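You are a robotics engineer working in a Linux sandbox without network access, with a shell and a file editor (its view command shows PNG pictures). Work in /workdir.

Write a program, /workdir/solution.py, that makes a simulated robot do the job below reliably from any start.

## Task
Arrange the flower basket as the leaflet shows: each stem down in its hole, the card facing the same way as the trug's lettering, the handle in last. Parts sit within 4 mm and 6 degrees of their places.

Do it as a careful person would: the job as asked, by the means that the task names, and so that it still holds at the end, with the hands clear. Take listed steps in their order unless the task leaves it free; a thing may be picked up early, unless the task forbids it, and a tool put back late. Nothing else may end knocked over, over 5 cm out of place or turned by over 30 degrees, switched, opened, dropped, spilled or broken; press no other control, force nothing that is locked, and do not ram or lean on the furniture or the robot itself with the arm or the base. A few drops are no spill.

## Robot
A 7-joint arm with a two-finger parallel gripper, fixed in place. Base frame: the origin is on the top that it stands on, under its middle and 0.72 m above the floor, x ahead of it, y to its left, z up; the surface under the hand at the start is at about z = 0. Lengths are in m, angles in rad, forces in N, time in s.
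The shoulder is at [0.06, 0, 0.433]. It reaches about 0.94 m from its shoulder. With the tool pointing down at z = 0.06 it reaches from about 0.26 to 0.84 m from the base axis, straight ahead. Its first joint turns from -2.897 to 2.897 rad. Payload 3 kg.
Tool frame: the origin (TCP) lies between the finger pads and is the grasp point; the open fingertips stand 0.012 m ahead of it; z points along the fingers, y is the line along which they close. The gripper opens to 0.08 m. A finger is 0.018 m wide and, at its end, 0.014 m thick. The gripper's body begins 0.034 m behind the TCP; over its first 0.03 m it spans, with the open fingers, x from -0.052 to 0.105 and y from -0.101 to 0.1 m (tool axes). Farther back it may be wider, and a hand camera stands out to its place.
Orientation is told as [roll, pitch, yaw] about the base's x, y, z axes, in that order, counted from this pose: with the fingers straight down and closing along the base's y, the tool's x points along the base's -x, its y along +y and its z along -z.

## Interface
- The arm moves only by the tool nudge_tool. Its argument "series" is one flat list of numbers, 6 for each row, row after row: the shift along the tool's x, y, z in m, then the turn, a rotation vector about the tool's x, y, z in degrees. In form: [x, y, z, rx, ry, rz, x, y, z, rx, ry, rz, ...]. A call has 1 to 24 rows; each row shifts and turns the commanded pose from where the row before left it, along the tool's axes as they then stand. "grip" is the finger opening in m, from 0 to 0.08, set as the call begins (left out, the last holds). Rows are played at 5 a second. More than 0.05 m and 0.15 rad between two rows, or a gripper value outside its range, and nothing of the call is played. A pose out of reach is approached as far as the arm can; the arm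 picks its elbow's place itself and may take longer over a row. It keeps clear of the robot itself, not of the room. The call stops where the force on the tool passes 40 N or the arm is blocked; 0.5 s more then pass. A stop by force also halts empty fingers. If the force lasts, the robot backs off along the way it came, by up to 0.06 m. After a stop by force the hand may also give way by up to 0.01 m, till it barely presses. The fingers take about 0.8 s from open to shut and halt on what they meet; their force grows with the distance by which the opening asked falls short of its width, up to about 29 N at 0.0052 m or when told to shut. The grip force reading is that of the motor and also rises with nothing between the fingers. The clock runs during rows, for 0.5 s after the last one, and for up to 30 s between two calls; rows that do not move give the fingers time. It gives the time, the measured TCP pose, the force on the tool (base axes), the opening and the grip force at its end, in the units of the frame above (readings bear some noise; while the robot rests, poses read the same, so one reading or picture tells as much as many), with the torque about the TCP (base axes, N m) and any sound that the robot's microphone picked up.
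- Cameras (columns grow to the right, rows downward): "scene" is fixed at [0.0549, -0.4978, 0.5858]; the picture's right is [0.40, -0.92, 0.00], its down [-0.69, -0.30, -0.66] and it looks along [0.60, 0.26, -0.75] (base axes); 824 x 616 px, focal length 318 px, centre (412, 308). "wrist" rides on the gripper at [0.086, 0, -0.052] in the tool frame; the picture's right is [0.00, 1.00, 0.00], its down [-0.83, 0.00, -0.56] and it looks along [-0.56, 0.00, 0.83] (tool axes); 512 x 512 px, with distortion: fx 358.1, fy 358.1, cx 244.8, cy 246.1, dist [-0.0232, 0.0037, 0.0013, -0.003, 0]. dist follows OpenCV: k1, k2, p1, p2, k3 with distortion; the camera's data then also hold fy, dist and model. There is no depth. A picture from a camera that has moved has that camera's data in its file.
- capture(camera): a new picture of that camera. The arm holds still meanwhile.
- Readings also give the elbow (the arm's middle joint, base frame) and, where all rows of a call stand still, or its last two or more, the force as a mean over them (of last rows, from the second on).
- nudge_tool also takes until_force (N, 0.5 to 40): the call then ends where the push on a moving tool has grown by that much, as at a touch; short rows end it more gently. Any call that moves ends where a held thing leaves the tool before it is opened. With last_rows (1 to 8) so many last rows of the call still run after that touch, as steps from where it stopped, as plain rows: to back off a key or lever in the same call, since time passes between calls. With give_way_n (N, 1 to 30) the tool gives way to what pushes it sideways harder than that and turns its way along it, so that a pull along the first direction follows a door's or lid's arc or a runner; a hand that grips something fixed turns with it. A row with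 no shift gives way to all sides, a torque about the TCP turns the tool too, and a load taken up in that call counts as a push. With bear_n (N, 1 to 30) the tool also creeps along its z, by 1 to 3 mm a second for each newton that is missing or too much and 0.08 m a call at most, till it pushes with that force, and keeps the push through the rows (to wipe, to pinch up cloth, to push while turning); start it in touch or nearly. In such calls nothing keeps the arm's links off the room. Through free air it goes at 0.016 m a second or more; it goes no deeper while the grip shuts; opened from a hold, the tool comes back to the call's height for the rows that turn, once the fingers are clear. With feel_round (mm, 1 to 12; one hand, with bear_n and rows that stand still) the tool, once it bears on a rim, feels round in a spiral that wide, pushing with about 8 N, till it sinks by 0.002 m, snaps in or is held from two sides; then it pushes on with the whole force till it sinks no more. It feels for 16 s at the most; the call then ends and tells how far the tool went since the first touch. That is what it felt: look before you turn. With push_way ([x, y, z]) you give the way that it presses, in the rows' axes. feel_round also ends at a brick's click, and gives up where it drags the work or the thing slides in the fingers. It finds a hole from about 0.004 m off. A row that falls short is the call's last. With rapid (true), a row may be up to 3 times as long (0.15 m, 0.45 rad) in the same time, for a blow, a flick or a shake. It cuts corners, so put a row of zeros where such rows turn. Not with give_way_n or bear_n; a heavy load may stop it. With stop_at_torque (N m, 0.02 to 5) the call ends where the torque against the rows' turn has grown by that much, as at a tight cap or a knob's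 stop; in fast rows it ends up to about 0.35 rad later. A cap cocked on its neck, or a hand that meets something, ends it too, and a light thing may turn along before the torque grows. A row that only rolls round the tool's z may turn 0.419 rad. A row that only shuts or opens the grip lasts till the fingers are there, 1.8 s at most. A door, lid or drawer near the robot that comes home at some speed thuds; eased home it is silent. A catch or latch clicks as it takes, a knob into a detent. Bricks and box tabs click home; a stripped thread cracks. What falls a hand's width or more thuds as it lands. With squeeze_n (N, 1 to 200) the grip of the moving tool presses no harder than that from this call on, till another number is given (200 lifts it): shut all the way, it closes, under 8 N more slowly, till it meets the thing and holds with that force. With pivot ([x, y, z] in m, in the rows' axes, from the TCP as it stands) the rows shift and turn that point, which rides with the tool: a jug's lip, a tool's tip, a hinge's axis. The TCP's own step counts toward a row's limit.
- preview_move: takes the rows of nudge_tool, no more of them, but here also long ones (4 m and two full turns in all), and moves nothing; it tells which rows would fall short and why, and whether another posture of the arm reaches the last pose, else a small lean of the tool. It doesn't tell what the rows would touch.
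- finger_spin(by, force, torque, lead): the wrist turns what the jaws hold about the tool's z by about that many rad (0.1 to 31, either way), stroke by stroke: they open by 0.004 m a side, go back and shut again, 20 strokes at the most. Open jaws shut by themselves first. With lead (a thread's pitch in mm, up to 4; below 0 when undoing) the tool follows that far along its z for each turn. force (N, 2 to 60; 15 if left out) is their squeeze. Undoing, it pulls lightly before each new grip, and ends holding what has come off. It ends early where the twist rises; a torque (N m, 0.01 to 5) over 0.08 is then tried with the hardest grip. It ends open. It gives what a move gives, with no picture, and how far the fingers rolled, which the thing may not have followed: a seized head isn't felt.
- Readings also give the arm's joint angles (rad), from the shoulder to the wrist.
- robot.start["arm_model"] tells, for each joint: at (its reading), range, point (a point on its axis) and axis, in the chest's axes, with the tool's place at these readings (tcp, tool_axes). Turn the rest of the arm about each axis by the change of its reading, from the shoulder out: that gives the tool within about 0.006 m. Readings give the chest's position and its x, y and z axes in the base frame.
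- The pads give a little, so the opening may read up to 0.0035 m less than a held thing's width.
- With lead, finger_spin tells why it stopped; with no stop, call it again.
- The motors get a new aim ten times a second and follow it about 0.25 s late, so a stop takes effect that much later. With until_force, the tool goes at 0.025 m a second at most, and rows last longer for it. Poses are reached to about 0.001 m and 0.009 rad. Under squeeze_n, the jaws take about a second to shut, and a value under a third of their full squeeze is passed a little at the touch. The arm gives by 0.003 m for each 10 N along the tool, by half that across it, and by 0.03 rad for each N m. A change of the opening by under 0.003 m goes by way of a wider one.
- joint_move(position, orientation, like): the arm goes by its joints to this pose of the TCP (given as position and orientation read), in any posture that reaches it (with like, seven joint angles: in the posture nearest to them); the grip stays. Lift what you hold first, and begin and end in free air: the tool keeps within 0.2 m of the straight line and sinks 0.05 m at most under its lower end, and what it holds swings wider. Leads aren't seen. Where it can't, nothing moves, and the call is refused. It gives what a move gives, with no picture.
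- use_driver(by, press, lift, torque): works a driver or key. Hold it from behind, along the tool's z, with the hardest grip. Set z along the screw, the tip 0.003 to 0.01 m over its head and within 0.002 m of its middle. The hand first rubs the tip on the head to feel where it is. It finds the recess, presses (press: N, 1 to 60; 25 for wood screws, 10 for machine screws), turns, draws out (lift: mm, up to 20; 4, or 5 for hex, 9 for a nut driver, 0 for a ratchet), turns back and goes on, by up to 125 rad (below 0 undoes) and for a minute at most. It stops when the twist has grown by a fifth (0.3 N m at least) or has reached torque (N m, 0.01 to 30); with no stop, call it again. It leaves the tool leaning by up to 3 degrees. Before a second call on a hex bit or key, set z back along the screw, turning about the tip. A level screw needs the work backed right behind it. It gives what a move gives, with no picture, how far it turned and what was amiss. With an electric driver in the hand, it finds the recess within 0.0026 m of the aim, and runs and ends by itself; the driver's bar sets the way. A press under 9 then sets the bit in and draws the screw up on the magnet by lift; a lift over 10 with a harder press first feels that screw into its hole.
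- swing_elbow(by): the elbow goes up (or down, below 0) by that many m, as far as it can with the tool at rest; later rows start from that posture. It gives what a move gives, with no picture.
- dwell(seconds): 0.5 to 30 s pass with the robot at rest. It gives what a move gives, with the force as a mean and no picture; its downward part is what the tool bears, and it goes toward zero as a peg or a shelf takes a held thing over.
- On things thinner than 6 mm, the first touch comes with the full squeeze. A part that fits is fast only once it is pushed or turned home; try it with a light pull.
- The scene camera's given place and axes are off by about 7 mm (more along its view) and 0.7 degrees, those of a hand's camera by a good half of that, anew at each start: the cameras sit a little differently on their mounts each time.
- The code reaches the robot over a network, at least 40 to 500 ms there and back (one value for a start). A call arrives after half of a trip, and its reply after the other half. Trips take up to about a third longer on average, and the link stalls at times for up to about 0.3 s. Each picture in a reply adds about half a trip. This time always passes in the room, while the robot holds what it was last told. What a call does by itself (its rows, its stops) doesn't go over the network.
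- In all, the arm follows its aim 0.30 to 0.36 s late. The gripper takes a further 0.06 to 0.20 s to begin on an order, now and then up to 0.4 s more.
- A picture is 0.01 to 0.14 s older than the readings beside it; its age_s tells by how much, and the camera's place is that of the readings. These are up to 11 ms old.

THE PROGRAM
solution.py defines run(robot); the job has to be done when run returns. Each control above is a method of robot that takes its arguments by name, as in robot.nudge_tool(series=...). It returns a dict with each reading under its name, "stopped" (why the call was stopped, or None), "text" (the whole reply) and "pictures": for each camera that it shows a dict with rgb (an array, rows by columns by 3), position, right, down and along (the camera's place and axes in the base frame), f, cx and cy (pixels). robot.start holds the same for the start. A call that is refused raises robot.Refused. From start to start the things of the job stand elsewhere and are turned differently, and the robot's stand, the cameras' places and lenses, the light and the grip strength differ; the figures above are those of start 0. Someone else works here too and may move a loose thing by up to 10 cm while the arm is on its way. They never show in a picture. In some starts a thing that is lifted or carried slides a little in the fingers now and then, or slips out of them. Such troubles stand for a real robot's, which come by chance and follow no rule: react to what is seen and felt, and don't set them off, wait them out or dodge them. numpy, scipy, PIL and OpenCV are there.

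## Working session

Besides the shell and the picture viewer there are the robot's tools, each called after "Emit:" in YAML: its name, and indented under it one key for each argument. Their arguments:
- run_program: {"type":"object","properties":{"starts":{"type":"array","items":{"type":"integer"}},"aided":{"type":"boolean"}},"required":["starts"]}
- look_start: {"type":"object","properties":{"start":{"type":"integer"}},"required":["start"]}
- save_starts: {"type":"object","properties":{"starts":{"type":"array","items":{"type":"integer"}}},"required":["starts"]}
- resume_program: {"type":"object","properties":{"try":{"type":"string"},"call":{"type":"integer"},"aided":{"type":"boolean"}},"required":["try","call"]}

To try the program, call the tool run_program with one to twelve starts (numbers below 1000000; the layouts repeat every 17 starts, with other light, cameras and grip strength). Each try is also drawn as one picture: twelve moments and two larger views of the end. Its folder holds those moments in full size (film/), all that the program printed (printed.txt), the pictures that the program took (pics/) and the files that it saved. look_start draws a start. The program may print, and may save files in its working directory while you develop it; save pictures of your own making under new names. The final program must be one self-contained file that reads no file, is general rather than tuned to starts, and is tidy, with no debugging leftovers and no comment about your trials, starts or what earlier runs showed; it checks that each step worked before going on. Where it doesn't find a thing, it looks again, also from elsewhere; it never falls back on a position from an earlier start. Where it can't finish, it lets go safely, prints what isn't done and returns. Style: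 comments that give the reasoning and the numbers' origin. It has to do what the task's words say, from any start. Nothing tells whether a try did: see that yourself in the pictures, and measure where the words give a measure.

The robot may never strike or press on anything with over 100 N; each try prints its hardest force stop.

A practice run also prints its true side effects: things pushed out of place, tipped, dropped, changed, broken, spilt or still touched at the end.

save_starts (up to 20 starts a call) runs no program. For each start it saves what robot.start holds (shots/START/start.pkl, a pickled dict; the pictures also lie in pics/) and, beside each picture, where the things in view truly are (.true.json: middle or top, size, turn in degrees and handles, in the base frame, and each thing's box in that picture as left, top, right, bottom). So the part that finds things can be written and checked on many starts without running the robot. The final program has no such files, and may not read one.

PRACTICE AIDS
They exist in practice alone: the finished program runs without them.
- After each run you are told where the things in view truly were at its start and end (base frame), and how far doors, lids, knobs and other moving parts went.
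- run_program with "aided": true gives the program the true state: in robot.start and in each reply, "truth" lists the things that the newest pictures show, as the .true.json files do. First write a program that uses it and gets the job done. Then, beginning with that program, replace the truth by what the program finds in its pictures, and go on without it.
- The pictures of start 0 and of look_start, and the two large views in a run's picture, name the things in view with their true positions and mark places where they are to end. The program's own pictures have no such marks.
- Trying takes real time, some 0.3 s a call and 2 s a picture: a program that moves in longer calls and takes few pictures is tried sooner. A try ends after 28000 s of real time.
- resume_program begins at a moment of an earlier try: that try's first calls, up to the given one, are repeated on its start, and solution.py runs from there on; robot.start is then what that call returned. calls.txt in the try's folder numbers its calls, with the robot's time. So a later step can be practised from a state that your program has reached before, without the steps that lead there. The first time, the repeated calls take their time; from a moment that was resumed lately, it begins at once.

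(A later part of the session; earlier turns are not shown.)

```bash
cd /workdir; cat parts/80_world*.py parts/82_basket*.py parts/88_gauge*.py
```

```text
# ---------------------------------------------------------------------------------------------
# The world: finding the things, and keeping track of them.
# ---------------------------------------------------------------------------------------------

FLOWERS = (SUNFLOWER, DAISY, DAISY, RED_ROSE, RED_ROSE, PINK_ROSE, PINK_ROSE, LAVENDER, LAVENDER)
PARTS = (BRICK, HANDLE, CARD, *FLOWERS)
CARRIERS = (TRUG, RACK, BOARD, BRICK)
HOMES = {HANDLE: (0, 0.07, BOARD_TOP), CARD: (0, 0.023, BOARD_TOP)}  # on the handle board
ARM_REACH = 1.0    # nothing farther from the base than this can be picked up
NEAR = 0.38        # a picture from within this shows a thing to about 1 mm


def note(*words):
    pass


def off_stand(places):
    return (norm(places) < ARM_REACH + 0.1) & (Obstacles([STAND]).point_gap(places) > 0)


class World:
    """What is known of the room and of the things in it, and the looking that finds it out."""

    def __init__(self, arm, eyes):
        self.arm, self.eyes = arm, eyes
        self.things, self.walls = [], Shape()
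        self.held = None    # the thing in the hand, which is not among the others
        self.unseen = 0.27  # how high things not yet found may be: at first, the leaflet

    def all_of(self, *kinds):
        return [thing for thing in self.things if thing.kind in kinds]

    def one(self, kind):
        if not self.all_of(kind):
            raise Trouble(f"the {kind.name} was not found")
        return self.all_of(kind)[0]

    def home(self, kind):
        """The frame of the handle or the card in its blocks."""
        return self.one(BOARD).frame @ pose(HOMES[kind])

    def obstacles(self, *without):
        return Obstacles([slab(0), self.walls] + self.screens(*without).shapes)

    def vacant(self, *without):
        """A test for places that are over the table and in no known thing."""
        things, walls = self.screens(*without), Obstacles([self.walls])
        anchors = np.array([thing.anchor for thing in self.things if thing not in without])
        # The room's walls are drawn inward to be safe, so a thing may seem to be a little in one.
        return lambda places: (norm(places) < ARM_REACH) & (things.point_gap(places) > 0.003) \
            & (walls.point_gap(places * (1, 1, 0)) > -0.03) & (norm(places[:, None] - anchors).min(1) > 0.016)

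    # -- Looking -------------------------------------------------------------------------------

    def screens(self, *without):
        """What may stand between the camera and a thing."""
        return Obstacles([STAND] + [thing.shape() for thing in self.things if thing not in without])

    def look(self, target, directions, costs, distances):
        return self.eyes.look(target, directions, costs, distances, self.obstacles(), self.unseen)

    def sweep(self, cells, views, distance):
        """Looks till the cells of GROUND have each been seen from so many directions."""
        spots = GROUND[::3, ::3][cells[::3, ::3]] + 0.015 * UP
        spots = spots[(norm(spots) < ARM_REACH) & (Obstacles([STAND]).point_gap(spots) > 0.02)]
        nearness = np.exp(-0.5 * (norm(spots[:, None] - spots) / (0.22 * distance)) ** 2)
        hopeless, directions = np.zeros(len(spots), bool), cone(0, 0.25, 0.5, 0.7)

        def lacking():
            count, first = np.zeros(len(spots)), np.zeros((len(spots), 3))
            for picture in self.eyes.pictures:
                way = picture.eye - spots
                new = picture.shows(picture.pixels(spots)) & (norm(way) < 1.45 * distance) \
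                    & (unit(way)[:, 2] > 0.6) & ((unit(way) * first).sum(1) < 0.95)
                first[new & (count == 0)] = unit(way)[new & (count == 0)]
                count += new
            return np.maximum(views - count, 0) * ~hopeless, first

        lack, first = lacking()
        while (nearness @ lack).max(initial=0) > 5:
            best = (nearness @ lack * (lack > 0)).argmax()
            costs = 0.8 * (1 - directions[:, 2]) + 2 * (directions @ first[best] > 0.9)
            costs += 3 * self.screens().hides(spots[best] + directions, spots[best][None])[:, 0]
            self.look(spots[best], directions, costs, distance * np.array([1, 1.15, 1.3]))
            before, (lack, first) = lack, lacking()
            note("sweep", spots[best], before.sum(), lack.sum())
            if nearness[best] @ lack > 0.7 * nearness[best] @ before:
                hopeless |= nearness[best] > 0.4
                lack[hopeless] = 0

    def near_views(self, thing, count=2):
        """Pictures of a thing from near and from different sides; it takes those that are lacking."""
        middle, screens, points = thing.middle, self.screens(thing), thing.points
        probes = carry(thing.frame, np.concatenate([inner for _, inner, _ in thing.kind.marks])[::2])

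        def awkward(directions):
            own = directions @ thing.frame[:3, :3]
            return own ** 2 @ thing.kind.end_on + 0.5 * (thing.kind is CARD) * own[:, 1] + 0.8 * (1 - directions[:, 2]) \
                + 4 * screens.hides(middle + 0.3 * directions, probes).mean(1)

        def repeated(directions, pictures):
            """A stem's slant shows only in views from different sides of it."""
            axis = thing.frame[:3, 2] * (thing.kind in FLOWERS)
            off_axis = np.eye(3) - 0.7 * np.outer(axis, axis)
            return sum((ramp(unit(directions @ off_axis) @ unit(off_axis @ (each.eye - middle)), 0.85, 0.12)
                        for each in pictures), 0)

        directions, views = cone(0, 0.3, 0.55, 0.8, 1.0), []
        costs = awkward(directions)
        for picture in showing(self.eyes.pictures, middle, NEAR):
            direction = unit(picture.eye - middle)
            if awkward(direction[None]) < costs.min() + 0.5 and repeated(direction, views) < 0.5 \
                    and picture.shows(picture.pixels(points)).mean() > 0.9:
                views.append(picture)
        for _ in range(count - len(views)):
            picture = self.look(middle, directions, costs + 3 * repeated(directions, views), (0.26, 0.31, 0.37))
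            views += [picture] if picture else []
        return views

    # -- Finding -------------------------------------------------------------------------------

    def fit(self, thing, pictures, doubts, reaches, pivot=None):
        """Fits a thing's outline, by default about its anchor, knowing what boxes may hide it."""
        boxes = Obstacles(Shape(other.shape().boxes) for other in self.things if other is not thing)
        pivot = pose(thing.kind.anchor[1]) if pivot is None else pivot
        return fit_outlines([Fit(thing, pictures, doubts, pivot, boxes)], reaches)[0]

    def stances(self, kind, frame):
        """How a thing that is roughly at a frame may stand or lie: each a frame and its doubts."""
        (x, y, z), yaw = carry(frame, kind.anchor[1]), yaw_of(frame)
        if kind in FLOWERS and abs(frame[2, 2]) < 0.45:
            head, floors = carry(frame, np.mean(kind.drum[:2]) * UP), (0, BOARD_TOP)
            frames = [lying(kind, head, np.arctan2(frame[1, 2], frame[0, 2]), floor, tip_floor)
                      for floor in floors for tip_floor in floors + (None,) * (kind in ROSES)]
            return [(each, (0.0004, 0.01, 0.01, 0.15, 0.005, 0.01)) for each in frames
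                    if abs(carry(each, kind.anchor[1])[2] - z) < 0.006 and abs(each - frame)[2, 3] < 0.009]
        if frame[2, 2] < 0.7:
            return []
        if kind in HOMES:
            x, y, z = self.home(kind)[:3, 3]
            return [(flat_pose(x, y, yaw, z), (0.0005, 0.0005, 0.0002, 0.03, 0.03, 0.2))]
        if kind in FLOWERS:
            return [(flat_pose(x, y, yaw, BOARD_TOP), (0.005, 0.005, 0.0002, 0.03, 0.03, 0.01))]
        return [(flat_pose(x, y, yaw, z), FLAT) for z in (0, BOARD_TOP, TRUG_FLOOR)]

    def settle(self, thing, views):
        """Sets a thing's frame to what fits some near pictures best: the frame that it has, or
        one that a search close by comes up with. Tells whether that fits well."""
        kind, before, vacant = thing.kind, thing.frame, self.vacant(thing)
        found = search(kind, views, lambda places: vacant(places) & (norm(places - thing.anchor) < 0.05))
        frames = [before] + [each.frame for _, each in found[:2]]
        frames = [frame if frame[:3, 0] @ before[:3, 0] > 0 else frame @ HALF_TURN for frame in frames]
        trials = []

        def attempt(frame, doubts, pivot, bonus):
            thing.frame = frame
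            match = self.fit(thing, views, doubts, REACHES[2:] if kind.anchor[2] else REACHES, pivot)
            fit = score(kind, thing.frame, views)
            trials.append(((match.found - 0.3) * match.in_view + 0.2 * fit + bonus, match.found, fit, thing.frame))

        for frame in frames:
            attempt(frame, LOOSE, None, 0)
        # Two pictures fix a height or a tilt less well than a hole or the table does, so a
        # stance wins a tie.
        for frame in before, max(trials, key=lambda trial: trial[0])[-1]:
            for stance in self.stances(kind, frame):
                attempt(*stance, np.eye(4), 0.08)
        _, found, fit, thing.frame = max(trials, key=lambda trial: trial[0])
        note("settle", thing, len(views), fit, found, np.round([t[0] for t in trials], 2))
        # Real things show over half of their outline; look-alikes in the prints under a third.
        return found > 0.45 and (fit > 0.25 or kind in HOMES and gap_between(thing.frame, self.home(kind))[0] < 0.003)

    def confirm(self, thing):
        """Looks at a thing from near, and sets its frame; tells whether it is there."""
        for _ in range(2):
            views, before = self.near_views(thing), Thing(thing.kind, thing.frame)
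            good = len(views) > 1 and self.settle(thing, views)
            # The views were chosen for the first guess; if that was far off, choose again.
            if not good or norm(before.anchor - thing.anchor) < 0.03 and before.frame[:3, 2] @ thing.frame[:3, 2] > 0.8:
                break
        return good and (not thing.kind.writing or self.read(thing))

    def read(self, thing):
        """Settles which side of a thing its writing is on, looking at it squarely if need be."""
        directions = cone(0, 0.3, 0.55, 0.8, 1.0, 1.15)
        for side in (1, -1):
            if tell_front(thing, self.eyes.pictures):
                return True
            hidden = self.screens(thing).hides(thing.anchor + directions, thing.anchor[None])[:, 0]
            self.look(thing.anchor, directions, 4 * (side * directions @ thing.frame[:3, 1] + hidden), (0.24, 0.3))
        return tell_front(thing, self.eyes.pictures)

    def missing(self):
        """The kinds of the basket's parts whose places are not known, one for each part."""
        known = Counter(thing.kind for thing in self.things + [self.held] if thing)
        return list((Counter(PARTS) - known).elements())

    def find(self, kind):
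        """Searches the pictures so far for the missing things of a kind."""
        guesses = [(1, Thing(kind, self.home(kind)))] if kind in HOMES else []
        guesses += search(kind, self.eyes.pictures, self.vacant())
        note("guesses", kind.name, *[fit for fit, _ in guesses])
        for fit, guess in guesses[:5]:
            if kind in self.missing() and fit > 0.3 and self.vacant()(guess.anchor[None])[0] \
                    and self.confirm(guess) and self.vacant()(guess.anchor[None])[0]:
                self.things.append(guess)

    def around(self, points, margin):
        """The cells of GROUND within a margin of some points, and inside the room."""
        ground = GROUND + 0.015 * UP
        near = np.min([norm(ground[..., :2] - point[:2]) for point in points], 0) < margin
        return near & (Obstacles([self.walls]).point_gap(ground) > -0.02)

    # -- The first survey ----------------------------------------------------------------------

    def survey(self):
        self._find_room()
        self._calibrate()
        self._find_parts()

    def _find_room(self):
        """From high up and from over the things only, finds the big things and the walls."""
        hand = carry(self.arm.tool, lattice((-0.06, 0.11), (-0.104, 0.104), 0))
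        inside = np.concatenate([hand, 0.25 * heading(np.arange(12) * np.pi / 6)])
        ground = np.zeros(GROUND.shape[:2], bool)
        # The arm hides part of the table from the scene camera, so that looks again each round.
        for turn, margin in enumerate((3, 12, 24, 40)):
            scene = self.eyes.overview()
            ground |= coloured_ground(scene)
            self.walls = fence(np.concatenate([GROUND[ground], inside]))
            self.sweep(cv2.dilate(ground.astype(np.uint8), disc(margin)) > 0, 1, 0.48)
            if turn and self._place_big_things():
                corners = np.concatenate([thing.points for thing in self.things])
                self.walls = room(self.one(LEAFLET).frame, corners, self.eyes.pictures + [scene])
                return
        raise Trouble("the trug, the boards and the leaflet were not all found")

    def _big_things(self, find, count, level):
        """The best few things that a search finds. If too few of them score over a level, it first
        looks at those parts of the likeliest ones that no picture shows."""
        pictures, found, directions = self.eyes.pictures, find(), cone(0, 0.25, 0.5, 0.7)
        if sum(fit > level for fit, _ in found) < count:
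            for fit, thing in found[:count + 1]:
                marks = carry(thing.frame, np.concatenate([points for _, *both in thing.kind.marks for points in both]))
                unseen = marks[~np.any([each.shows(each.pixels(marks)) for each in pictures], 0)]
                if fit > 0.2 and len(unseen) > 1:
                    self.look(unseen.mean(0), directions, 0.8 * (1 - directions[:, 2]), (0.48, 0.55, 0.62))
            found = find()
        things = [thing for fit, thing in found[:count] if fit > level]
        for thing in things:
            self.fit(thing, showing(pictures, thing.anchor)[:5], FLAT, (0.015, 0.008, 0.004))
        note("big", *things, *[fit for fit, _ in found])
        return things

    def _place_big_things(self):
        """Tells whether the trug, both boards and the leaflet are all found. Seen whole, each
        scores over 0.75; a blue tray next door scores up to 0.65 as a trug."""
        pictures, self.things = self.eyes.pictures, []
        self.things += self._big_things(lambda: search(TRUG, pictures, off_stand), 1, 0.72)
        boards = self._big_things(lambda: search(RACK, pictures, off_stand), 2, 0.6)
        self.things += [board for board in boards if tell_board(board, pictures) > 0.15]
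        if not all(self.all_of(kind) for kind in (TRUG, RACK, BOARD)):
            return False
        others = np.array([thing.middle for thing in self.things] + [np.zeros(3)])
        self.things += self._big_things(lambda: search_leaflet(pictures, others), 1, 0.5)
< truncated lines 268-303 >
...arther round some points till all the basket's parts are known."""
        for margin in margins:
            if not self.missing():
                break
            self.sweep(self.around(points, margin), 2, 0.36)
            for kind in dict.fromkeys(self.missing()):
                self.find(kind)
        self.unseen = 0.08

    # -- Keeping track -------------------------------------------------------------------------

    def riders(self, base):
        """The things that stand or lie on another."""
        half, back = base.kind.shape.boxes[0][1], inverse(base.frame)
        places = [(thing, carry(back, thing.frame[:3, 3])) for thing in self.things]
        return [thing for thing, at in places if at[2] > 0.005 and (np.abs(at[:2]) < half[:2]).all()]

    def move(self, thing, frame):
        change = frame @ inverse(thing.frame)
        for each in [thing] + (self.riders(thing) if thing.kind in CARRIERS else []):
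            each.frame = change @ each.frame

    def in_trug(self, thing):
        x, y, z = carry(inverse(self.one(TRUG).frame), thing.frame[:3, 3])
        return thing.upright and abs(x) < 0.1 and abs(y) < 0.03 and 0.005 < z < 0.06

    def present(self, thing, pictures):
        """Whether a thing's colour is at its place, as far as some pictures show that."""
        points, screens = carry(thing.frame, thing.kind.marks[0][1]), self.screens(thing)
        fits = []
        for picture in pictures:
            pixels = picture.pixels(points)
            pixels = pixels[picture.shows(pixels) & ~screens.hides(picture.eye[None], points)[0]]
            fits += list(sum(picture.sample(picture.mask(colour), pixels) for colour in thing.kind.anchor[0]))
        note("present", thing, len(fits), len(points), np.mean(fits or [0]))
        # A daisy's petals, the most open of all, cover about half of their ring.
        return len(fits) < len(points) / 2 or np.mean(fits) > 0.2

    def stays(self, thing, pictures):
        """Whether some pictures show a thing at its place, or too little to say otherwise. Its
        frame takes up a small change."""
        if thing.kind in FLOWERS and self.in_trug(thing):
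            return self.present(thing, pictures)  # its green stem does not show against the brick
        if thing.kind in CARRIERS:
            doubts, pivot = (0.001, 0.001, 1e-5, 1e-5, 1e-5, 0.015), np.eye(4)
        elif thing.upright:  # in a hole it can only lean and turn
            doubts, pivot = (0.0005, 0.0005, 0.0005, 0.02, 0.02, 0.05), np.eye(4)
        else:
            doubts = (0.002, 0.002, 0.0005, 0.01, 0.01, 0.04)
            pivot = inverse(thing.frame) @ pose(thing.anchor)
        seen = Thing(thing.kind, thing.frame)
        match, = fit_outlines([Fit(seen, pictures, doubts, pivot, self.screens(thing))], REACHES[2:])
        change = norm(seen.points - thing.points).max()
        note("stays", thing, seen, len(pictures), *match, change)
        if match.found > 0.4 and change < 0.008:
            self.move(thing, seen.frame)
        # Among flowers the card's outline is hard to follow, and it has little room to move.
        if thing.kind is CARD and self.in_trug(thing) and any(map(self.in_trug, self.all_of(*FLOWERS))):
            return match.found > 0.17 or match.in_view < 0.15 or self.present(thing, pictures)
        # Where a thing has gone, up to 12 % of its outline finds an edge by chance; of the card's a third.
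        return match.found > (0.35 if thing.kind is CARD else 0.17) and change < 0.008 or match.in_view < 0.15

    def follow(self, thing):
        """Finds a trug or a board anew near its place, and takes along what is on it."""
        found = search(thing.kind, self.eyes.pictures, lambda at: (norm(at - thing.anchor) < 0.16) & off_stand(at))
        guesses = [Thing(thing.kind, thing.frame)] + [guess for _, guess in found[:2]]
        views = showing(self.eyes.pictures, thing.anchor)[:6]
        fits = [fit_outlines([Fit(guess, views, FLAT)], REACHES)[0].found for guess in guesses]
        frame = guesses[np.argmax(fits)].frame
        note("follow", thing, *guesses, *fits)
        self.move(thing, frame if frame[:3, 0] @ thing.frame[:3, 0] > 0 else frame @ HALF_TURN)

    def review(self, place):
        """Looks afresh round a place where something was amiss, and finds what has moved or fallen."""
        self.eyes.pictures.clear()
        self.unseen = 0.22  # the handle's height
        self.sweep(self.around(place[None], 0.16), 2, 0.38)
        for thing in sorted(self.things, key=lambda each: CARRIERS.index(each.kind) if each.kind in CARRIERS else 9):
            views = showing(self.eyes.pictures, thing.anchor, 0.55)[:4]
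            if thing.kind is not LEAFLET and norm((thing.middle - place)[:2]) < 0.25 and len(views) > 1 \
                    and not self.stays(thing, views) \
                    and not (self.in_trug(thing) and self.stays(thing, self.near_views(thing))):
                if thing.kind in PARTS:
                    self.things.remove(thing)
                else:
                    self.follow(thing)
        self.unseen = 0.22 if HANDLE in self.missing() else 0.16
        self._find_missing(place[None], (0.16, 0.3, 0.5))


# ---------------------------------------------------------------------------------------------
# The basket: the leaflet's steps, and whether they are done.
# ---------------------------------------------------------------------------------------------

# A part's place in the trug's frame; how deep it sits there; how far off the middle it still
# goes in, and how far off it still lands on the chamfer; and the push (N) that tells a landing.
Slot = namedtuple("Slot", "name kind place depth play chamfer push")
STEMS = (CARD, *FLOWERS)


def hole(kind, column, row):
    name = f"{kind.name} in hole {column + 3} of the {'back' if row > 0 else 'front'} row"
    place = (column * HOLE_PITCH, row * HOLE_ROW, TRUG_FLOOR + BRICK_TOP - HOLE_DEPTH)
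    # A soft head gives way in the fingers, so that its stem slides in from farther off.
    return Slot(name, kind, place, HOLE_DEPTH, 0.0012 if kind is CARD else 0.0025, 0.0042, 5)


# The leaflet: the brick; red, pink, card, pink, red in front; lavender, daisy, sunflower, daisy,
# lavender behind; the handle. Within a row, what is lower or more hemmed in goes first.
STEPS = (Slot("brick in the trug", BRICK, (0, 0, TRUG_FLOOR), 0.038, 0.0016, 0.0028, 5),
         hole(CARD, 0, -1), hole(PINK_ROSE, -1, -1), hole(PINK_ROSE, 1, -1),
         hole(RED_ROSE, -2, -1), hole(RED_ROSE, 2, -1),
         hole(DAISY, -1, 1), hole(DAISY, 1, 1), hole(SUNFLOWER, 0, 1),
         hole(LAVENDER, -2, 1), hole(LAVENDER, 2, 1),
         Slot("handle in the trug", HANDLE, (0, 0, 0.022), 0.028, 0.0012, 0.004, 6))
# The blocks on the handle board, where the card and the handle can stand to be taken anew.
STANDS = {kind: Slot(f"{kind.name} in its block", kind, place, HOLE_DEPTH, 0.0012, 0.004, 5)
          for kind, place in HOMES.items()}


class Basket:
    def __init__(self, world):
        self.world = world

    def goal(self, slot):
        """A part's frame when it is home. The brick has some play, so its holes go by itself."""
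        if slot in STANDS.values():
            return self.world.home(slot.kind)
        trug = self.world.one(TRUG).frame
        brick = self.filling(STEPS[0]) if slot.kind in STEMS else None
        if not brick:
            return trug @ pose(slot.place)
        frame = brick.frame if brick.frame[:3, 0] @ trug[:3, 0] > 0 else brick.frame @ HALF_TURN
        return pose(carry(frame, slot.place - TRUG_FLOOR * UP), trug[:3, :3])

    def goals(self, slot):
        """Frames at which the fingers may let go of a part, and their costs. A stem that is 10 mm
        into its hole drops home by itself, which leaves the hand more room; the card could turn."""
        goal = self.goal(slot)
        frames = goal @ pose(rotation=yaws(15)) if slot is STANDS[CARD] else twins(slot.kind, goal)
        shorts = {0: 0, 0.007: 0.15, 0.014: 0.4} if slot.kind in FLOWERS else {0: 0}
        return (np.concatenate([shifted(frames, short * UP) for short in shorts]),
                np.repeat(list(shorts.values()), len(frames)))

    def filling(self, slot):
        """The thing that is home in a slot, or None. The task allows 4 mm and 6 degrees. A flower
        is judged by its head: in its hole it leans by 4 degrees at most, or 10 mm."""
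        goal = self.goal(slot)
        for thing in self.world.all_of(slot.kind):
            if slot.kind in FLOWERS:
                home = thing.upright and norm((thing.anchor - Thing(slot.kind, goal).anchor) * (0.5, 0.5, 1)) < 0.006
            else:
                length, angle = gap_between(thing.frame, twins(slot.kind, goal))
                home = length[0] < 0.004 and angle.min() < np.radians(5.5)
            if home:
                return thing
        return None

    def undone(self):
        return [slot for slot in STEPS if not self.filling(slot)]

    def loose(self, *kinds):
        home = [self.filling(slot) for slot in STEPS]
        return [thing for thing in self.world.all_of(*kinds) if thing not in home]

    def to_come(self, before=None):
        """The shapes of the parts that are still to be set in, up to a slot."""
        return [Thing(slot.kind, self.goal(slot)).shape()
                for slot in itertools.takewhile(lambda slot: slot is not before, self.undone())]

    def stays(self, pictures):
        """Whether the trug and its brick are where they were; small changes are taken up."""
        world = self.world
        return all(world.stays(thing, pictures) for thing in (world.one(TRUG), self.filling(STEPS[0])) if thing)

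    def inspect(self, *things):
        """Looks at parts that have been set in, and measures those that have a way to face."""
        world, place = self.world, self.world.one(TRUG).anchor
        all_views = [world.near_views(thing, 1 if thing.kind in FLOWERS else 2) for thing in things]
        if not self.stays(showing(world.eyes.pictures, place)[:4]):
            raise Mishap("the trug is no longer where it was", place)
        for thing, views in zip(things, all_views):
            if not world.stays(thing, views):
                world.things.remove(thing)
                raise Mishap(f"the {thing.kind.name} is not in its place", thing.anchor)


# ---------------------------------------------------------------------------------------------
# Gauging: how a thing sits in the fingers. The pads leave it free to slide in their plane and to
# turn about the line between them. The pivot is the gripped point with the tool's axes.
# ---------------------------------------------------------------------------------------------


def gauge_rigid(thing, pivot, picture, fingers):
    """The frame of a held brick, card or handle, and whether the picture tells it."""

    def fitted(start, doubts):
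        seen = Thing(thing.kind, start)
        match, = fit_outlines([Fit(seen, [picture], doubts, pivot, fingers)], REACHES[2:])
        return match.found + 0.5 * score(thing.kind, seen.frame, [picture]), match.found, seen.frame

    best = fitted(thing.frame, (0.001, 0.0005, 0.001, 0.03, 0.03, 0.03))
    if best[1] < 0.5:
        slides = lattice(np.linspace(-0.012, 0.012, 7), 0, np.linspace(-0.012, 0.012, 7))
        turns = np.linspace(-0.8, 0.8, 65)
        trials = pose(slides[:, None], spin(turns[:, None] * (0, 1, 0))).reshape(-1, 4, 4)
        frames = thing.frame @ pivot @ trials @ inverse(pivot)
        unlikely = (8 * norm(slides)[:, None] + 0.1 * np.abs(turns)).ravel()
        other = fitted(frames[(score(thing.kind, frames, [picture]) - unlikely).argmax()],
                       (0.003, 0.0005, 0.003, 0.04, 0.08, 0.04))
        note("gauge other", best[:2], other[:2])
        best = other if other[0] > best[0] + 0.3 else best
    note("gauge rigid", best[0], best[1])
    return (best[2], True) if best[1] > 0.25 else (thing.frame, False)


def stem_ends(flower, side, picture):
    """Looks along a flower's stem for its tip and its neck. Yields those that show, each as a point
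    in the flower's frame, the picture's row that it is at, and how many rows that may be off."""
    stalk, head = flower.kind.parts[:2]
    zs = np.arange(-0.05, 0.14, 0.00025)
    across_it = np.linspace(-0.003, 0.003, 13)[:, None] * side
    pixels = picture.pixels(carry(flower.frame, zs[:, None] * UP)[:, None] + across_it)
    # Glints wash out the stem's colour, but it stays greener than what is on both sides of it.
    red, green, blue = np.log(ndimage.uniform_filter(picture.sample(picture.rgb, pixels), (7, 2, 1)) + 0.02).T
    tint, greens = green - (red + blue) / 2, picture.sample(picture.mask("green"), pixels)
    thin = ramp(tint[6] - np.maximum(tint[1], tint[12]), 0.045, 0.05)
    thick = np.maximum(greens[:, [2, 10]].mean(1), picture.sample(picture.mask(head.colour), pixels[:, 6]))
    shown = picture.shows(pixels[:, 6])
    off_green = shown & (greens[:, [0, 12]].max(1) < 0.5)
    # Blur puts the tip 0.6 mm farther out, and the round calyx the neck as much farther in.
    for z, signs, clear, length, within, doubt in (
            (-0.0006, thin, off_green, 32, 0.05, 2),
            (stalk.points[:, 2].max() + 0.0006, thick, shown, 16, 0.012, 4)):
        rise = ndimage.correlate1d(signs, np.repeat([-1, 0, 1], (length, 1, length)) / length)
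        rise *= ndimage.minimum_filter1d(clear, length) * np.sqrt(np.maximum(1 - ((zs - z) / within) ** 2, 0))
        note("stem end", z, 1000 * (zs[rise.argmax()] - z), rise.max())
        if rise.max() > 0.55:
            yield z * UP, pixels[rise.argmax(), 6, 1], doubt


def gauge_flower(flower, pivot, picture, fingers):
    """The frame of a held flower, and whether its tip shows. In the shut fingers it looks pressed to
    55 % of its width. Its outline tells how it lies between them, and the ends of its stem how it
    has slid and turned."""
    flatten = pivot @ np.diag([1, 0.55, 1, 1]) @ inverse(pivot)
    parts = [part._replace(points=carry(flatten, part.points)) for part in flower.kind.parts]
    seen = Thing(replace(flower.kind, parts=parts), flower.frame)
    fit_outlines([Fit(seen, [picture], (1e-5, 0.0005, 1e-5, 0.03, 1e-5, 0.03), pivot, fingers)], REACHES[2:])
    slides, turns, _ = lattice(np.arange(-0.008, 0.0081, 0.0004), np.arange(-0.5, 0.5, 0.002), 0).T
    trials = pose(slides[:, None] * pivot[2, :3], spin(turns[:, None] * (0, 1, 0)))
    frames = seen.frame @ pivot @ trials @ inverse(pivot)
    # The squeeze pushes a head up to 3 mm along its stem; turns are rare, but may be large.
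    costs = 2 * np.log1p((slides / 0.003) ** 2) + 1.5 * np.log1p((turns / 0.015) ** 2)
    ends = list(stem_ends(seen, seen.frame[:3, :3] @ pivot[:3, 1], picture))
    for point, row, doubt in ends:
        costs += ((picture.pixels(carry(frames, point))[:, 1] - row) / doubt) ** 2 / 2
    return frames[costs.argmin()], any(point[2] < 0 for point, _, _ in ends)
```

```bash
cd /workdir; cat parts/85_plan*.py parts/70_fit*.py
```

```text
# ---------------------------------------------------------------------------------------------
# Holds: the ways in which the fingers can take each kind of thing.
# ---------------------------------------------------------------------------------------------

# In the thing's frame: the tool, and the point that is gripped. Then the width between the shut
# fingers, the opening to come with, and a cost for how much less sure this hold is than the
# best. A rough hold serves only to move a thing aside. Last, the squeeze to take it with.
Hold = namedtuple("Hold", "tool point width opening cost rough squeeze", defaults=(FULL,))


def backed(tools, by):
    return tools @ pose((0, 0, -by))


def hold_at(point, width, opening, cost, lean=0, roll=0, turn=0, depth=0.0, rough=False):
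    """A hold on a point that lies depth ahead of the TCP. From above and closing along y, the
    tool is turned about z, rolled about x and then leans about its own y (degrees); a positive
    lean lowers the camera. The pads end 12 mm ahead of the TCP, so depth costs more and more."""
    turn, roll, lean = np.radians((turn, roll, lean))
    rotation = spin(turn * UP) @ spin((roll, 0, 0)) @ spin((0, -lean, 0)) @ TOOL_DOWN
    return Hold(backed(pose(point, rotation), depth), np.array(point, float), width, opening,
                cost + 8000 * depth ** 2, rough)


def flower_holds(kind, stems, tips):
    """Across the head; across the stem at some heights, and roughly at some near the tip; and,
    where the hand only fits along the stem, on the head's rim with the last 12 mm of the fingers."""
    low, high, radius = kind.drum
    head, holds = (0, 0, (low + high) / 2), []
    for lean, side in itertools.product((0, 20, 35, 45, 55, 65, 75, 90, 105, 120, 135), (1, -1)):
        holds += [hold_at(head, 2 * radius, 2 * radius + spare, 0.004 * lean + 35 * (0.016 - spare),
                          side * lean, depth=depth, rough=lean > 90)
                  for depth in (0, 0.004, 0.008, 0.011)[:3 + (kind is LAVENDER)] for spare in (0.016, 0.008)]
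        holds += [hold_at((0, 0, z), 2 * STEM, opening, 0.2 + 0.004 * lean + 35 * (0.02 - opening),
                          side * lean, depth=depth, rough=lean > 105 or z in tips)
                  for z in (stems + tips) * (lean > 50) for depth in (0.003, 0.008) for opening in (0.02, 0.012)]
    # On a rose's small rim the fingers meet the calyx too, and a hard squeeze would pop it out.
    low, cost, squeeze = (low - 0.008, 2.6, 2 * GENTLE) if kind in ROSES else (low, 1.6, FULL)
    return holds + [hold_at((0, 0, (low + high) / 2), high - low, high - low + spare,
                            cost - 8000 * radius ** 2 + 35 * (0.016 - spare),
                            roll=roll, depth=radius, rough=True)._replace(squeeze=squeeze)
                    for roll in (90, -90) for spare in (0.016, 0.008) if kind is not LAVENDER]


def brick_holds():
    """Across its top edge: the trug's sides come up to 20 mm under that."""
    return [hold_at((x, 0, 0.054), 0.054, opening, 12 * abs(x) + 0.01 * abs(lean) + 30 * (OPEN - opening),
                    lean, depth=depth)
            for x in (0, -0.025, 0.025, -0.05, 0.05, -0.07, 0.07) for depth in (0, 0.007)
            for lean in (0, -12, 12, -24, 24, -36, 36, -50, 50) for opening in (OPEN, 0.066)]


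def card_holds():
    """By its edges or by its faces."""
    return [hold_at((0, -0.0013, 0.066), width, width + 0.018, cost + 0.004 * abs(lean), side * lean,
                    turn=turn + half, depth=depth)
            for width, turn, cost in ((0.04, 90, 0), (0.0026, 0, 0.3)) for half in (0, 180)
            for lean in (0, 9, 16, 25, 35, 45, 60, 75) for side in (1, -1) for depth in (0, 0.006, 0.011)]


def handle_holds():
    """On its wrap, which has eight flats: between two of them it would turn in the fingers."""
    return [hold_at((0, 0, BAR_Z), 2 * WRAP, 0.04, 0.004 * abs(roll) + 0.01 * abs(lean), lean, roll, depth=depth)
            for roll in (0, -45, 45, -90, 90) for lean in (0, -15, 15, -30, 30, -45, 45) for depth in (0, 0.004, 0.008)]


def self_clear(kind, holds):
    """The holds in which only the pads touch the thing."""
    itself = Obstacles([kind.shape])
    return [hold for hold in holds if itself.hand_gap(hold.tool[None], hand_boxes(hold.opening), 0.001) > -0.001]


HOLDS = {kind: self_clear(kind, holds) for kind, holds in {
    **{rose: flower_holds(rose, (0.034,), (0.014,)) for rose in ROSES},
    DAISY: flower_holds(DAISY, (0.05, 0.072), (0.03,)),
    SUNFLOWER: flower_holds(SUNFLOWER, (0.07, 0.1), (0.04,)), LAVENDER: flower_holds(LAVENDER, (0.07,), ()),
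    BRICK: brick_holds(), CARD: card_holds(), HANDLE: handle_holds()}.items()}
# A card that lies flat is too thin to aim at: the fingers stop over its edges and feel for the table.
OVER_FLAT_CARD = [hold_at((0, -0.0013, 0.063), 0.04, 0.054, 0.03 * (90 - lean) - 6000 * depth ** 2, side * lean,
                          turn=turn, depth=depth)
                  for turn in (90, 270) for lean in (90, 75) for side in (1, -1) for depth in (0.014, 0.017)]


def lies_flat(thing):
    return thing.kind is CARD and abs(thing.frame[2, 1]) > 0.95


def unseen_tip(hold):
    """A cost for holds in which the camera cannot check the tip that is to find a hole: it sees
    from 0 to 69 degrees off the tool's z, and the head hides what lies behind it."""
    eye = carry(hold.tool, (0.086, 0, -0.052))
    x, _, z = -eye @ hold.tool[:3, :3]
    return 0.7 * (not 0.03 < np.arctan2(-x, z) < 1.15 or norm(eye[:2]) < 0.25 * eye[2])


# ---------------------------------------------------------------------------------------------
# Planning: choosing a hold with which a thing can be both picked up and set where it is to go.
# ---------------------------------------------------------------------------------------------

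# The tool's poses before, at and after a pick or a setting down, and the posture at the first.
Move = namedtuple("Move", "cost joints stops")
BACK_OFF, HOVER, RELEASE = 0.06, 0.052, 0.009
ROOMY = 0.005  # a gap that costs nothing


def twins(kind, frame):
    """The frames that stand for the same pose of a thing. A flower's begin with y level."""
    if kind in FLOWERS:
        level, third = across(frame[:3, 2])
        return pose(frame[:3, 3], np.column_stack([-third, level, frame[:3, 2]]) @ yaws(15))
    return frame @ pose(rotation=yaws(360 if kind is CARD else 180))


def narrowest(ways, openings, obstacles, least=0.0):
    """The hand's narrowest gap along each of some ways, up to ROOMY. Once it is under least, the
    rest of a way is left out."""
    gaps, openings = np.full(len(ways[0]), ROOMY), np.broadcast_to(openings, len(ways[0]))
    for opening, way in itertools.product(np.unique(openings), ways):
        left = (gaps > least) & (openings == opening)
        if left.any():
            gaps[left] = np.minimum(gaps[left], obstacles.hand_gap(way[left], hand_boxes(opening), ROOMY))
    return gaps


def tightness(gaps):
    return np.where(gaps > 0, 100 * (ROOMY - gaps), np.inf)


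def workable(tools, least=0.0):
    """A quick first test: the shut hand is over the table, the fingers point no more than 20
    degrees upward, and the wrist, 0.21 m behind them, is within the arm's 0.8 m."""
    middles, halves, room = hand_boxes(0.01)
    lowest = tools[:, 2, :3] @ middles.T - np.abs(tools[:, 2, :3]) @ halves.T - room
    return (tools[:, 2, 3] + lowest.min(1) > least) & (tools[:, 2, 2] < 0.35) \
        & (norm(carry(tools, (0, 0, -0.21)) - (0.06, 0, 0.433)) < 0.795)


def moves(arm, tools, costs, stops_of, obstacles, most):
    """Yields the index and the Move of poses that the arm can work at, the cheaper ones first.
    For an index, stops_of gives the stops with the arm as it is on coming and on going, or None."""
    order = cheapest(costs)[:most]
    for first in range(0, len(order), 40):
        batch = order[first:first + 40]
        joints, strain = arm.reachable(tools[batch], obstacles, effort=0.02)
        for best in cheapest(costs[batch] + strain)[:20]:
            stops, coming, going = stops_of(batch[best])
            if stops is None:
                continue
            ends = [arm.follows(joints[best], [stops[1], end], obstacles) for end in stops[::2]]
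            if all(posture is not None and next(each.exits(posture, end, obstacles), None)
                   for each, posture, end in zip((coming, going), ends, stops[::2])):
                yield batch[best], Move(costs[batch[best]] + strain[best], ends[0], stops)


def turned(point, axis, angles):
    """The motions that turn things about a line."""
    return pose(point, spin(np.multiply.outer(angles, axis))) @ pose(-point)


def grips(thing, rough):
    """Pairs of a hold and the tool's pose for it on a thing where it is, with or without the rough
    ones. Fingers may also come askew, by up to 45 degrees and with a wider opening, at the card's
    faces or, roughly, at a flower that lies. They swing a thin thing into line as they shut. By
    its edges they may tip the card over the 4 degrees of play in its hole, for 2 cm more reach."""
    frames, found, is_flower = twins(thing.kind, thing.frame), [], thing.kind in FLOWERS
    for hold in OVER_FLAT_CARD if lies_flat(thing) else HOLDS[thing.kind]:
        if hold.rough and not rough:
            continue
        point, thin = carry(thing.frame, hold.point), hold.width < 0.015
        askew = rough and not thing.upright and hold.opening - hold.width < 0.01 if is_flower \
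            else thing.kind is CARD and thin
        for angle in (0, 0.38, -0.38, 0.76, -0.76)[:5 if askew else 1]:
            wider = (0.022 if hold.width < 0.025 else 0.008) * np.tan(abs(angle))
            own = hold._replace(opening=round(hold.opening + wider, 3), cost=hold.cost + 1.5 * abs(angle))
            tools = turned(point, UP, angle) @ frames @ hold.tool
            for frame, tool in zip(*(each[workable(tools, -0.004)] for each in (frames, tools))):
                found.append((own if thin or not angle else own._replace(tool=inverse(frame) @ tool, rough=True), tool))
        if thing.kind is CARD and thing.upright and not thin:
            tools = turned(thing.frame[:3, 3] + HOLE_DEPTH / 2 * UP, thing.frame[:3, 1], (-0.07, 0.07)) @ thing.frame @ hold.tool
            found += [(hold._replace(cost=hold.cost + 1, squeeze=GENTLE), tool) for tool in tools[workable(tools)]]
    return found


def varied(thing, pairs, obstacles):
    """For a thing in a tight corner: holds that lie between the listed ones, by small random
    changes to those that come nearest to fitting."""
    chance, found = np.random.default_rng(0), []
    tools, openings = np.array([tool for _, tool in pairs]), [hold.opening for hold, _ in pairs]
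    gaps = narrowest([tools], openings, obstacles, -1)
    for index in np.argsort([0.003 * hold.cost for hold, _ in pairs] - gaps)[:60]:
        hold, tool = pairs[index]
        is_flower, point = thing.kind in FLOWERS, carry(thing.frame, hold.point)
        for lean, roll, swing, side, depth in chance.uniform(-1, 1, (40, 5)):
            change = turned(carry(inverse(hold.tool), hold.point), (0, 1, 0), 0.13 * lean) \
                @ pose((0.005 * side, 0, 0.002 * depth))
            swung = turned(point, UP, 0.15 * swing * is_flower) \
                @ turned(point, thing.frame[:3, 2], 0.13 * roll * is_flower)
            found.append((hold._replace(tool=hold.tool @ change, cost=hold.cost + 0.2), swung @ tool @ change))
    return found


def approaches(thing, tools, openings, obstacles):
    """For each pose the direction that the open hand best comes from, and a cost. That is along
    the fingers if it can be; their gap is a slot, so it may also be aslant."""
    itself, costs, comes = Obstacles([thing.shape()]), np.full(len(tools), np.inf), np.zeros((len(tools), 3))
    own = np.flatnonzero(workable(tools))
    own = own[narrowest([tools[own]], openings[own], obstacles) > 0]
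    for direction in -np.concatenate([cone(0), cone(0.5, count=8), cone(1.1, count=2)]):
        slant = 0.5 * np.arccos(-direction[2])
        left = own[costs[own] > slant + 0.3]
        come = tools[left, :3, :3] @ direction
        ways = [shifted(tools[left], by * come) for by in (BACK_OFF, 0.02, 0, 0.008, 0.04)]
        cost = tightness(narrowest(ways, openings[left], obstacles)) + slant
        clear = np.flatnonzero(cost < costs[left])
        clear = clear[narrowest([way[clear] for way in ways], openings[left[clear]], itself, -0.001) > -0.001]
        costs[left[clear]], comes[left[clear]] = cost[clear], come[clear]
    return comes, costs


def picks(arm, thing, pairs, obstacles, extra=lambda hold: 0):
    """Yields holds with the Move that picks a thing up in them; extra gives each a further cost."""
    holds, tools = [hold for hold, _ in pairs], np.reshape([tool for _, tool in pairs], (-1, 4, 4))
    comes, costs = approaches(thing, tools, np.array([hold.opening for hold in holds]), obstacles)
    costs += 1.5 * np.abs(tools[:, 2, 1]) * (not thing.upright)  # best with both fingers equally low
    for index in np.flatnonzero(np.isfinite(costs)):
        costs[index] += holds[index].cost + extra(holds[index])
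    touching = min(obstacles.load_gap(thing.frame[None], thing.balls(thing.frame))[0], 0)

    def stops_of(index):
        """What stands in a hole leaves straight up, by 5 mm more than the hole is deep; anything
        else may also leave as the hand came. It may not run into more than it touches now."""
        tool, hold = tools[index], holds[index]
        load = Thing(thing.kind, inverse(hold.tool)).balls(np.eye(4))
        in_hole = thing.upright and thing.kind is not BRICK
        for leave in [0.033 * UP] if in_hole else [0.04 * UP, BACK_OFF * comes[index]]:
            way = shifted(tool, np.linspace(0, 1, 5)[:, None] * leave)
            if leave[2] > 0.01 and obstacles.hand_gap(way, hand_boxes(hold.width)).min() > 0 \
                    and obstacles.load_gap(way, load).min() > touching - 0.003:
                return ([shifted(tool, BACK_OFF * comes[index]), tool, way[-1]],
                        arm.holding(hold.opening, NO_BALLS), arm.holding(hold.width, load))
        return None, None, None

    for index, move in moves(arm, tools, costs, stops_of, obstacles, 480):
        yield holds[index], move


def setting(goals, grasp, width, obstacles):
    """The tool's poses that bring a thing held at grasp to each of some goals, and their costs."""
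    tools = goals @ grasp
    costs, own = np.full(len(tools), np.inf), workable(tools)
    if width < 0.005:  # a head that drops on fingers that held its stem is dragged along by them
        own &= (goals[:, 2, 2] < 0.7) | (goals[:, 2, 3] < goals[:, 2, 3].min(initial=1) + 0.001)
    ways = [backed(tools[own], by) for by in (0, 0.015, 0.04)] + [shifted(tools[own], up * UP) for up in (0.02, HOVER)]
    costs[own] = tightness(narrowest(ways, min(width + RELEASE, OPEN), obstacles))
    return tools, costs


def best_setting(arm, kind, goals, costs, grasp, width, obstacles):
    """The Move that sets a thing held at grasp at the best of some goals, or None."""
    tools, tight = setting(goals, grasp, width, obstacles)
    arms = arm.holding(width, Thing(kind, np.eye(4)).balls(grasp)), arm.holding(width + RELEASE, NO_BALLS)

    def stops_of(index):
        return [shifted(tools[index], HOVER * UP), tools[index], backed(tools[index], 0.04)], *arms

    return next((move for _, move in moves(arm, tools, costs + tight, stops_of, obstacles, 120)), None)


def best_transfer(arm, thing, pairs, goals, costs, obstacles, extra):
    """The cost, the hold and the pick that serve best to bring a thing to one of some goals, or
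    None. Of the first three holds that work at both ends it takes the cheapest."""
    rough, settings, found = {}, {}, []

    def at_goal(hold):
        key = hold.tool.tobytes()
        if key not in rough:
            rough[key] = (costs + setting(goals, hold.tool, hold.width, obstacles)[1]).min()
        return rough[key] + extra(hold)

    for hold, pick in itertools.islice(picks(arm, thing, pairs, obstacles, at_goal), 40):
        key = hold.tool.tobytes()
        if key not in settings:
            settings[key] = best_setting(arm, thing.kind, goals, costs, hold.tool, hold.width, obstacles)
            if settings[key]:
                found.append((pick.cost - rough[key] + settings[key].cost, hold, pick))
        if len(found) > 2 or found and pick.cost > found[0][0] + 0.3:
            break
    return min(found, key=lambda each: each[0], default=None)


# ---------------------------------------------------------------------------------------------
# Fitting a thing's outline to pictures.
# ---------------------------------------------------------------------------------------------


def outline(parts, frame, picture):
    """Points along the outline of a thing as a picture sees it, each with a second point a
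    little farther along, and with the index of its part."""
    hulls, found = [], []
    for index, part in enumerate(parts):
        points = carry(frame, part.points)
        local = (points - picture.eye) @ picture.frame[:3, :3]
        if local[:, 2].min() < 0.008:
            continue
        plane = local[:, :2] / local[:, 2:]
        order = cv2.convexHull(plane.astype(np.float32), returnPoints=False)[:, 0]
        ring = np.append(order, order[0])
        sides = np.diff(plane[ring], axis=0)
        outward = unit(sides[:, ::-1] * (1, -1))
        hulls.append((outward, (outward * plane[order]).sum(1)))
        steps = np.diff(points[ring], axis=0)
        run = np.concatenate([[0], np.cumsum(norm(steps))])
        at = np.arange(part.spacing / 2, run[-1], part.spacing)
        side = np.searchsorted(run, at) - 1
        along = unit(steps)[side]
        found.append((points[order][side] + along * (at - run[side])[:, None], along, index))
    result = [(np.zeros((0, 3)), np.zeros((0, 3)), np.zeros(0, int))]
    for own, (points, along, index) in enumerate(found):
        local = (points - picture.eye) @ picture.frame[:3, :3]
        free = np.ones(len(points), bool)
        for outward, limits in hulls[:own] + hulls[own + 1:]:
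            free &= (local[:, :2] / local[:, 2:] @ outward.T - limits).max(1) > 0.5 / picture.focal
        result.append((points[free], points[free] + 0.001 * along[free], np.full(free.sum(), index)))
    return [np.concatenate(column) for column in zip(*result)]


def edges(parts, frame, picture, reach, screens):
    """Looks across a thing's outline, by reach m or 2 pixels at least, for where its colour ends.
    Gives the outline's points, how fast each one's pixel goes outward as the point moves
    (pixels a metre), how far out the edge lies (pixels), and how sure that is (0: no edge, below
    0: behind one of the screens)."""
    points, ahead, which = outline(parts, frame, picture)
    pixels = picture.pixels(points)
    seen = picture.shows(pixels)
    points, pixels, which = points[seen], pixels[seen], which[seen]
    if not len(points):
        return points, points, np.zeros(0), np.zeros(0)
    along = unit(picture.pixels(ahead[seen]) - pixels)
    outward = along[:, ::-1] * (1, -1)
    slopes = (picture.pixels(points[:, None] + 1e-4 * np.eye(3)) - pixels[:, None]) @ outward[..., None]
    span = np.clip(reach * picture.scale(points), 2, 30)[:, None]
    steps = np.arange(-np.ceil(span.max()) - 4, np.ceil(span.max()) + 4.1, 0.5)
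    lines = pixels[:, None] + steps[:, None] * outward[:, None]
    fit = np.zeros(lines.shape[:2])
    for index in np.unique(which):
        own = which == index
        fit[own] = picture.sample(picture.mask(parts[index].colour), lines[own])
        if parts[index].colour == "card":
            # In the shade it is hardly paler than the board, so it is also told by being of one
            # shade all round, and unlike what is behind it. Grain changes a shade by about 5 %.
            shades = np.log(picture.sample(picture.rgb, lines[own]) + 0.02)
            like_face = ramp(-norm(shades - np.median(shades[:, :4], (0, 1))), -0.15, 0.1)
            fit[own] = np.maximum(fit[own], like_face) * ramp(norm(shades - shades[:, -4:].mean(1)[:, None]), 0.15, 0.1)
    drop = ndimage.correlate1d(fit, np.array([1, 1, 1, 1, 1, 0, -1, -1, -1, -1, -1]) / 5)
    drop *= (np.abs(steps) <= span) & ndimage.minimum_filter1d(picture.shows(lines), 9)
    best = (drop * (1 - 0.4 * (steps / span) ** 2)).argmax(1)
    # The colour's end is only good to a pixel; the steepest change near it is good to a fifth.
    strip = sum(picture.sample(picture.rgb, lines + shift * along[:, None]) for shift in (-1, 0, 1))
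    change = (ndimage.gaussian_filter1d(np.sqrt(strip), 1.2, axis=1, order=1) ** 2).sum(-1)
    offset = steps[best]
    for width in (1.5, 1.0, 1.0):
        near = change * np.exp(-0.5 * ((steps - offset[:, None]) / width) ** 2) + 1e-12
        offset = near @ steps / near.sum(1)
    sure = ramp(drop[np.arange(len(best)), best], 0.45, 0.4)
    sure[screens.hides(picture.eye[None], points)[0]] = -1
    return points, slopes[..., 0] / 1e-4, offset, sure * np.array([part.trust for part in parts])[which]


def nudged(frame, step):
    return frame @ pose(step[:3], spin(step[3:]))


# A thing, its pictures, how far its pose may be off along and about the axes of a pivot that is
# given in its own frame, and the obstacles that may hide parts of it.
Fit = namedtuple("Fit", "thing pictures doubts pivot screens", defaults=(np.eye(4), Obstacles([])))
# The share of a thing's outline in view that was found, and the share of all that is in view.
Match = namedtuple("Match", "found in_view")
# How far from an outline its edges are looked for, round by round.
REACHES = (0.012, 0.008, 0.005, 0.003, 0.002, 0.001, 0.001)
# The doubts of a thing that stands flat at a known height, and of one that may lie any way.
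FLAT, LOOSE = (0.02, 0.02, 1e-5, 1e-5, 1e-5, 0.2), (0.01, 0.01, 0.01, 0.15, 0.15, 0.15)


def fit_outlines(jobs, reaches, camera=None):
    """Moves things, and if a camera is given its mounting error too, till outlines and edges
    agree. Returns a Match for each."""
    # The data sheet's figures for a hand's camera: 4 mm and 0.4 degrees.
    doubts = [job.doubts for job in jobs] + [(0.004,) * 3 + (0.007,) * 3] * (camera is not None)
    firmness, moved = 1 / np.concatenate(doubts) ** 2, np.zeros(6 * len(doubts))
    for reach in reaches:
        rows, offsets, sures, spans, owners = [np.zeros((0, len(moved)))], [], [], [], []
        for index, (thing, pictures, _, pivot, screens) in enumerate(jobs):
            for picture in pictures:
                points, slopes, offset, sure = edges(thing.kind.parts, thing.frame, picture, reach, screens)
                row = np.zeros((len(points), len(doubts), 6))
                riders = [(index, thing.frame @ pivot, 1)] + [(-1, picture.frame, -1)] * (camera is not None)
                for slot, frame, sign in riders:
                    turning = np.cross(points - frame[:3, 3], slopes)
                    row[:, slot] = sign * np.hstack([slopes @ frame[:3, :3], turning @ frame[:3, :3]])
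                rows.append(row.reshape(len(points), len(moved)))
                offsets += list(offset)
                sures += list(sure)
                spans += list(np.maximum(reach * picture.scale(points), 2))
                owners += [index] * len(points)
        rows, offsets, sures, spans, owners = np.concatenate(rows), *map(np.array, (offsets, sures, spans, owners))
        step = np.zeros_like(moved)
        for share in (0.6, 0.45, 0.3, 0.3):  # edges far from the others' consensus count less and less
            # Neighbouring edges err alike, so six of them count as one that is good to a pixel.
            weights = np.maximum(sures, 0) / 6 / (1 + ((offsets - rows @ step) / (share * spans)) ** 2) ** 2
            step = np.linalg.solve(rows.T * weights @ rows + np.diag(firmness),
                                   rows.T * weights @ offsets - firmness * moved)
        moved += step
        for job, own in zip(jobs, step.reshape(-1, 6)):
            job.thing.frame = nudged(job.thing.frame @ job.pivot, own) @ inverse(job.pivot)
        if camera is not None:
            camera.error = nudged(camera.error, step[-6:])
    agree = (sures > 0) & (np.abs(offsets - rows @ step) < 0.7 * spans)
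    counts = [[each[owners == index].sum() for each in (agree, sures >= 0, sures < 2)] for index in range(len(jobs))]
    return [Match(found / max(shown, 12), shown / max(total, 1)) for found, shown, total in counts]
```

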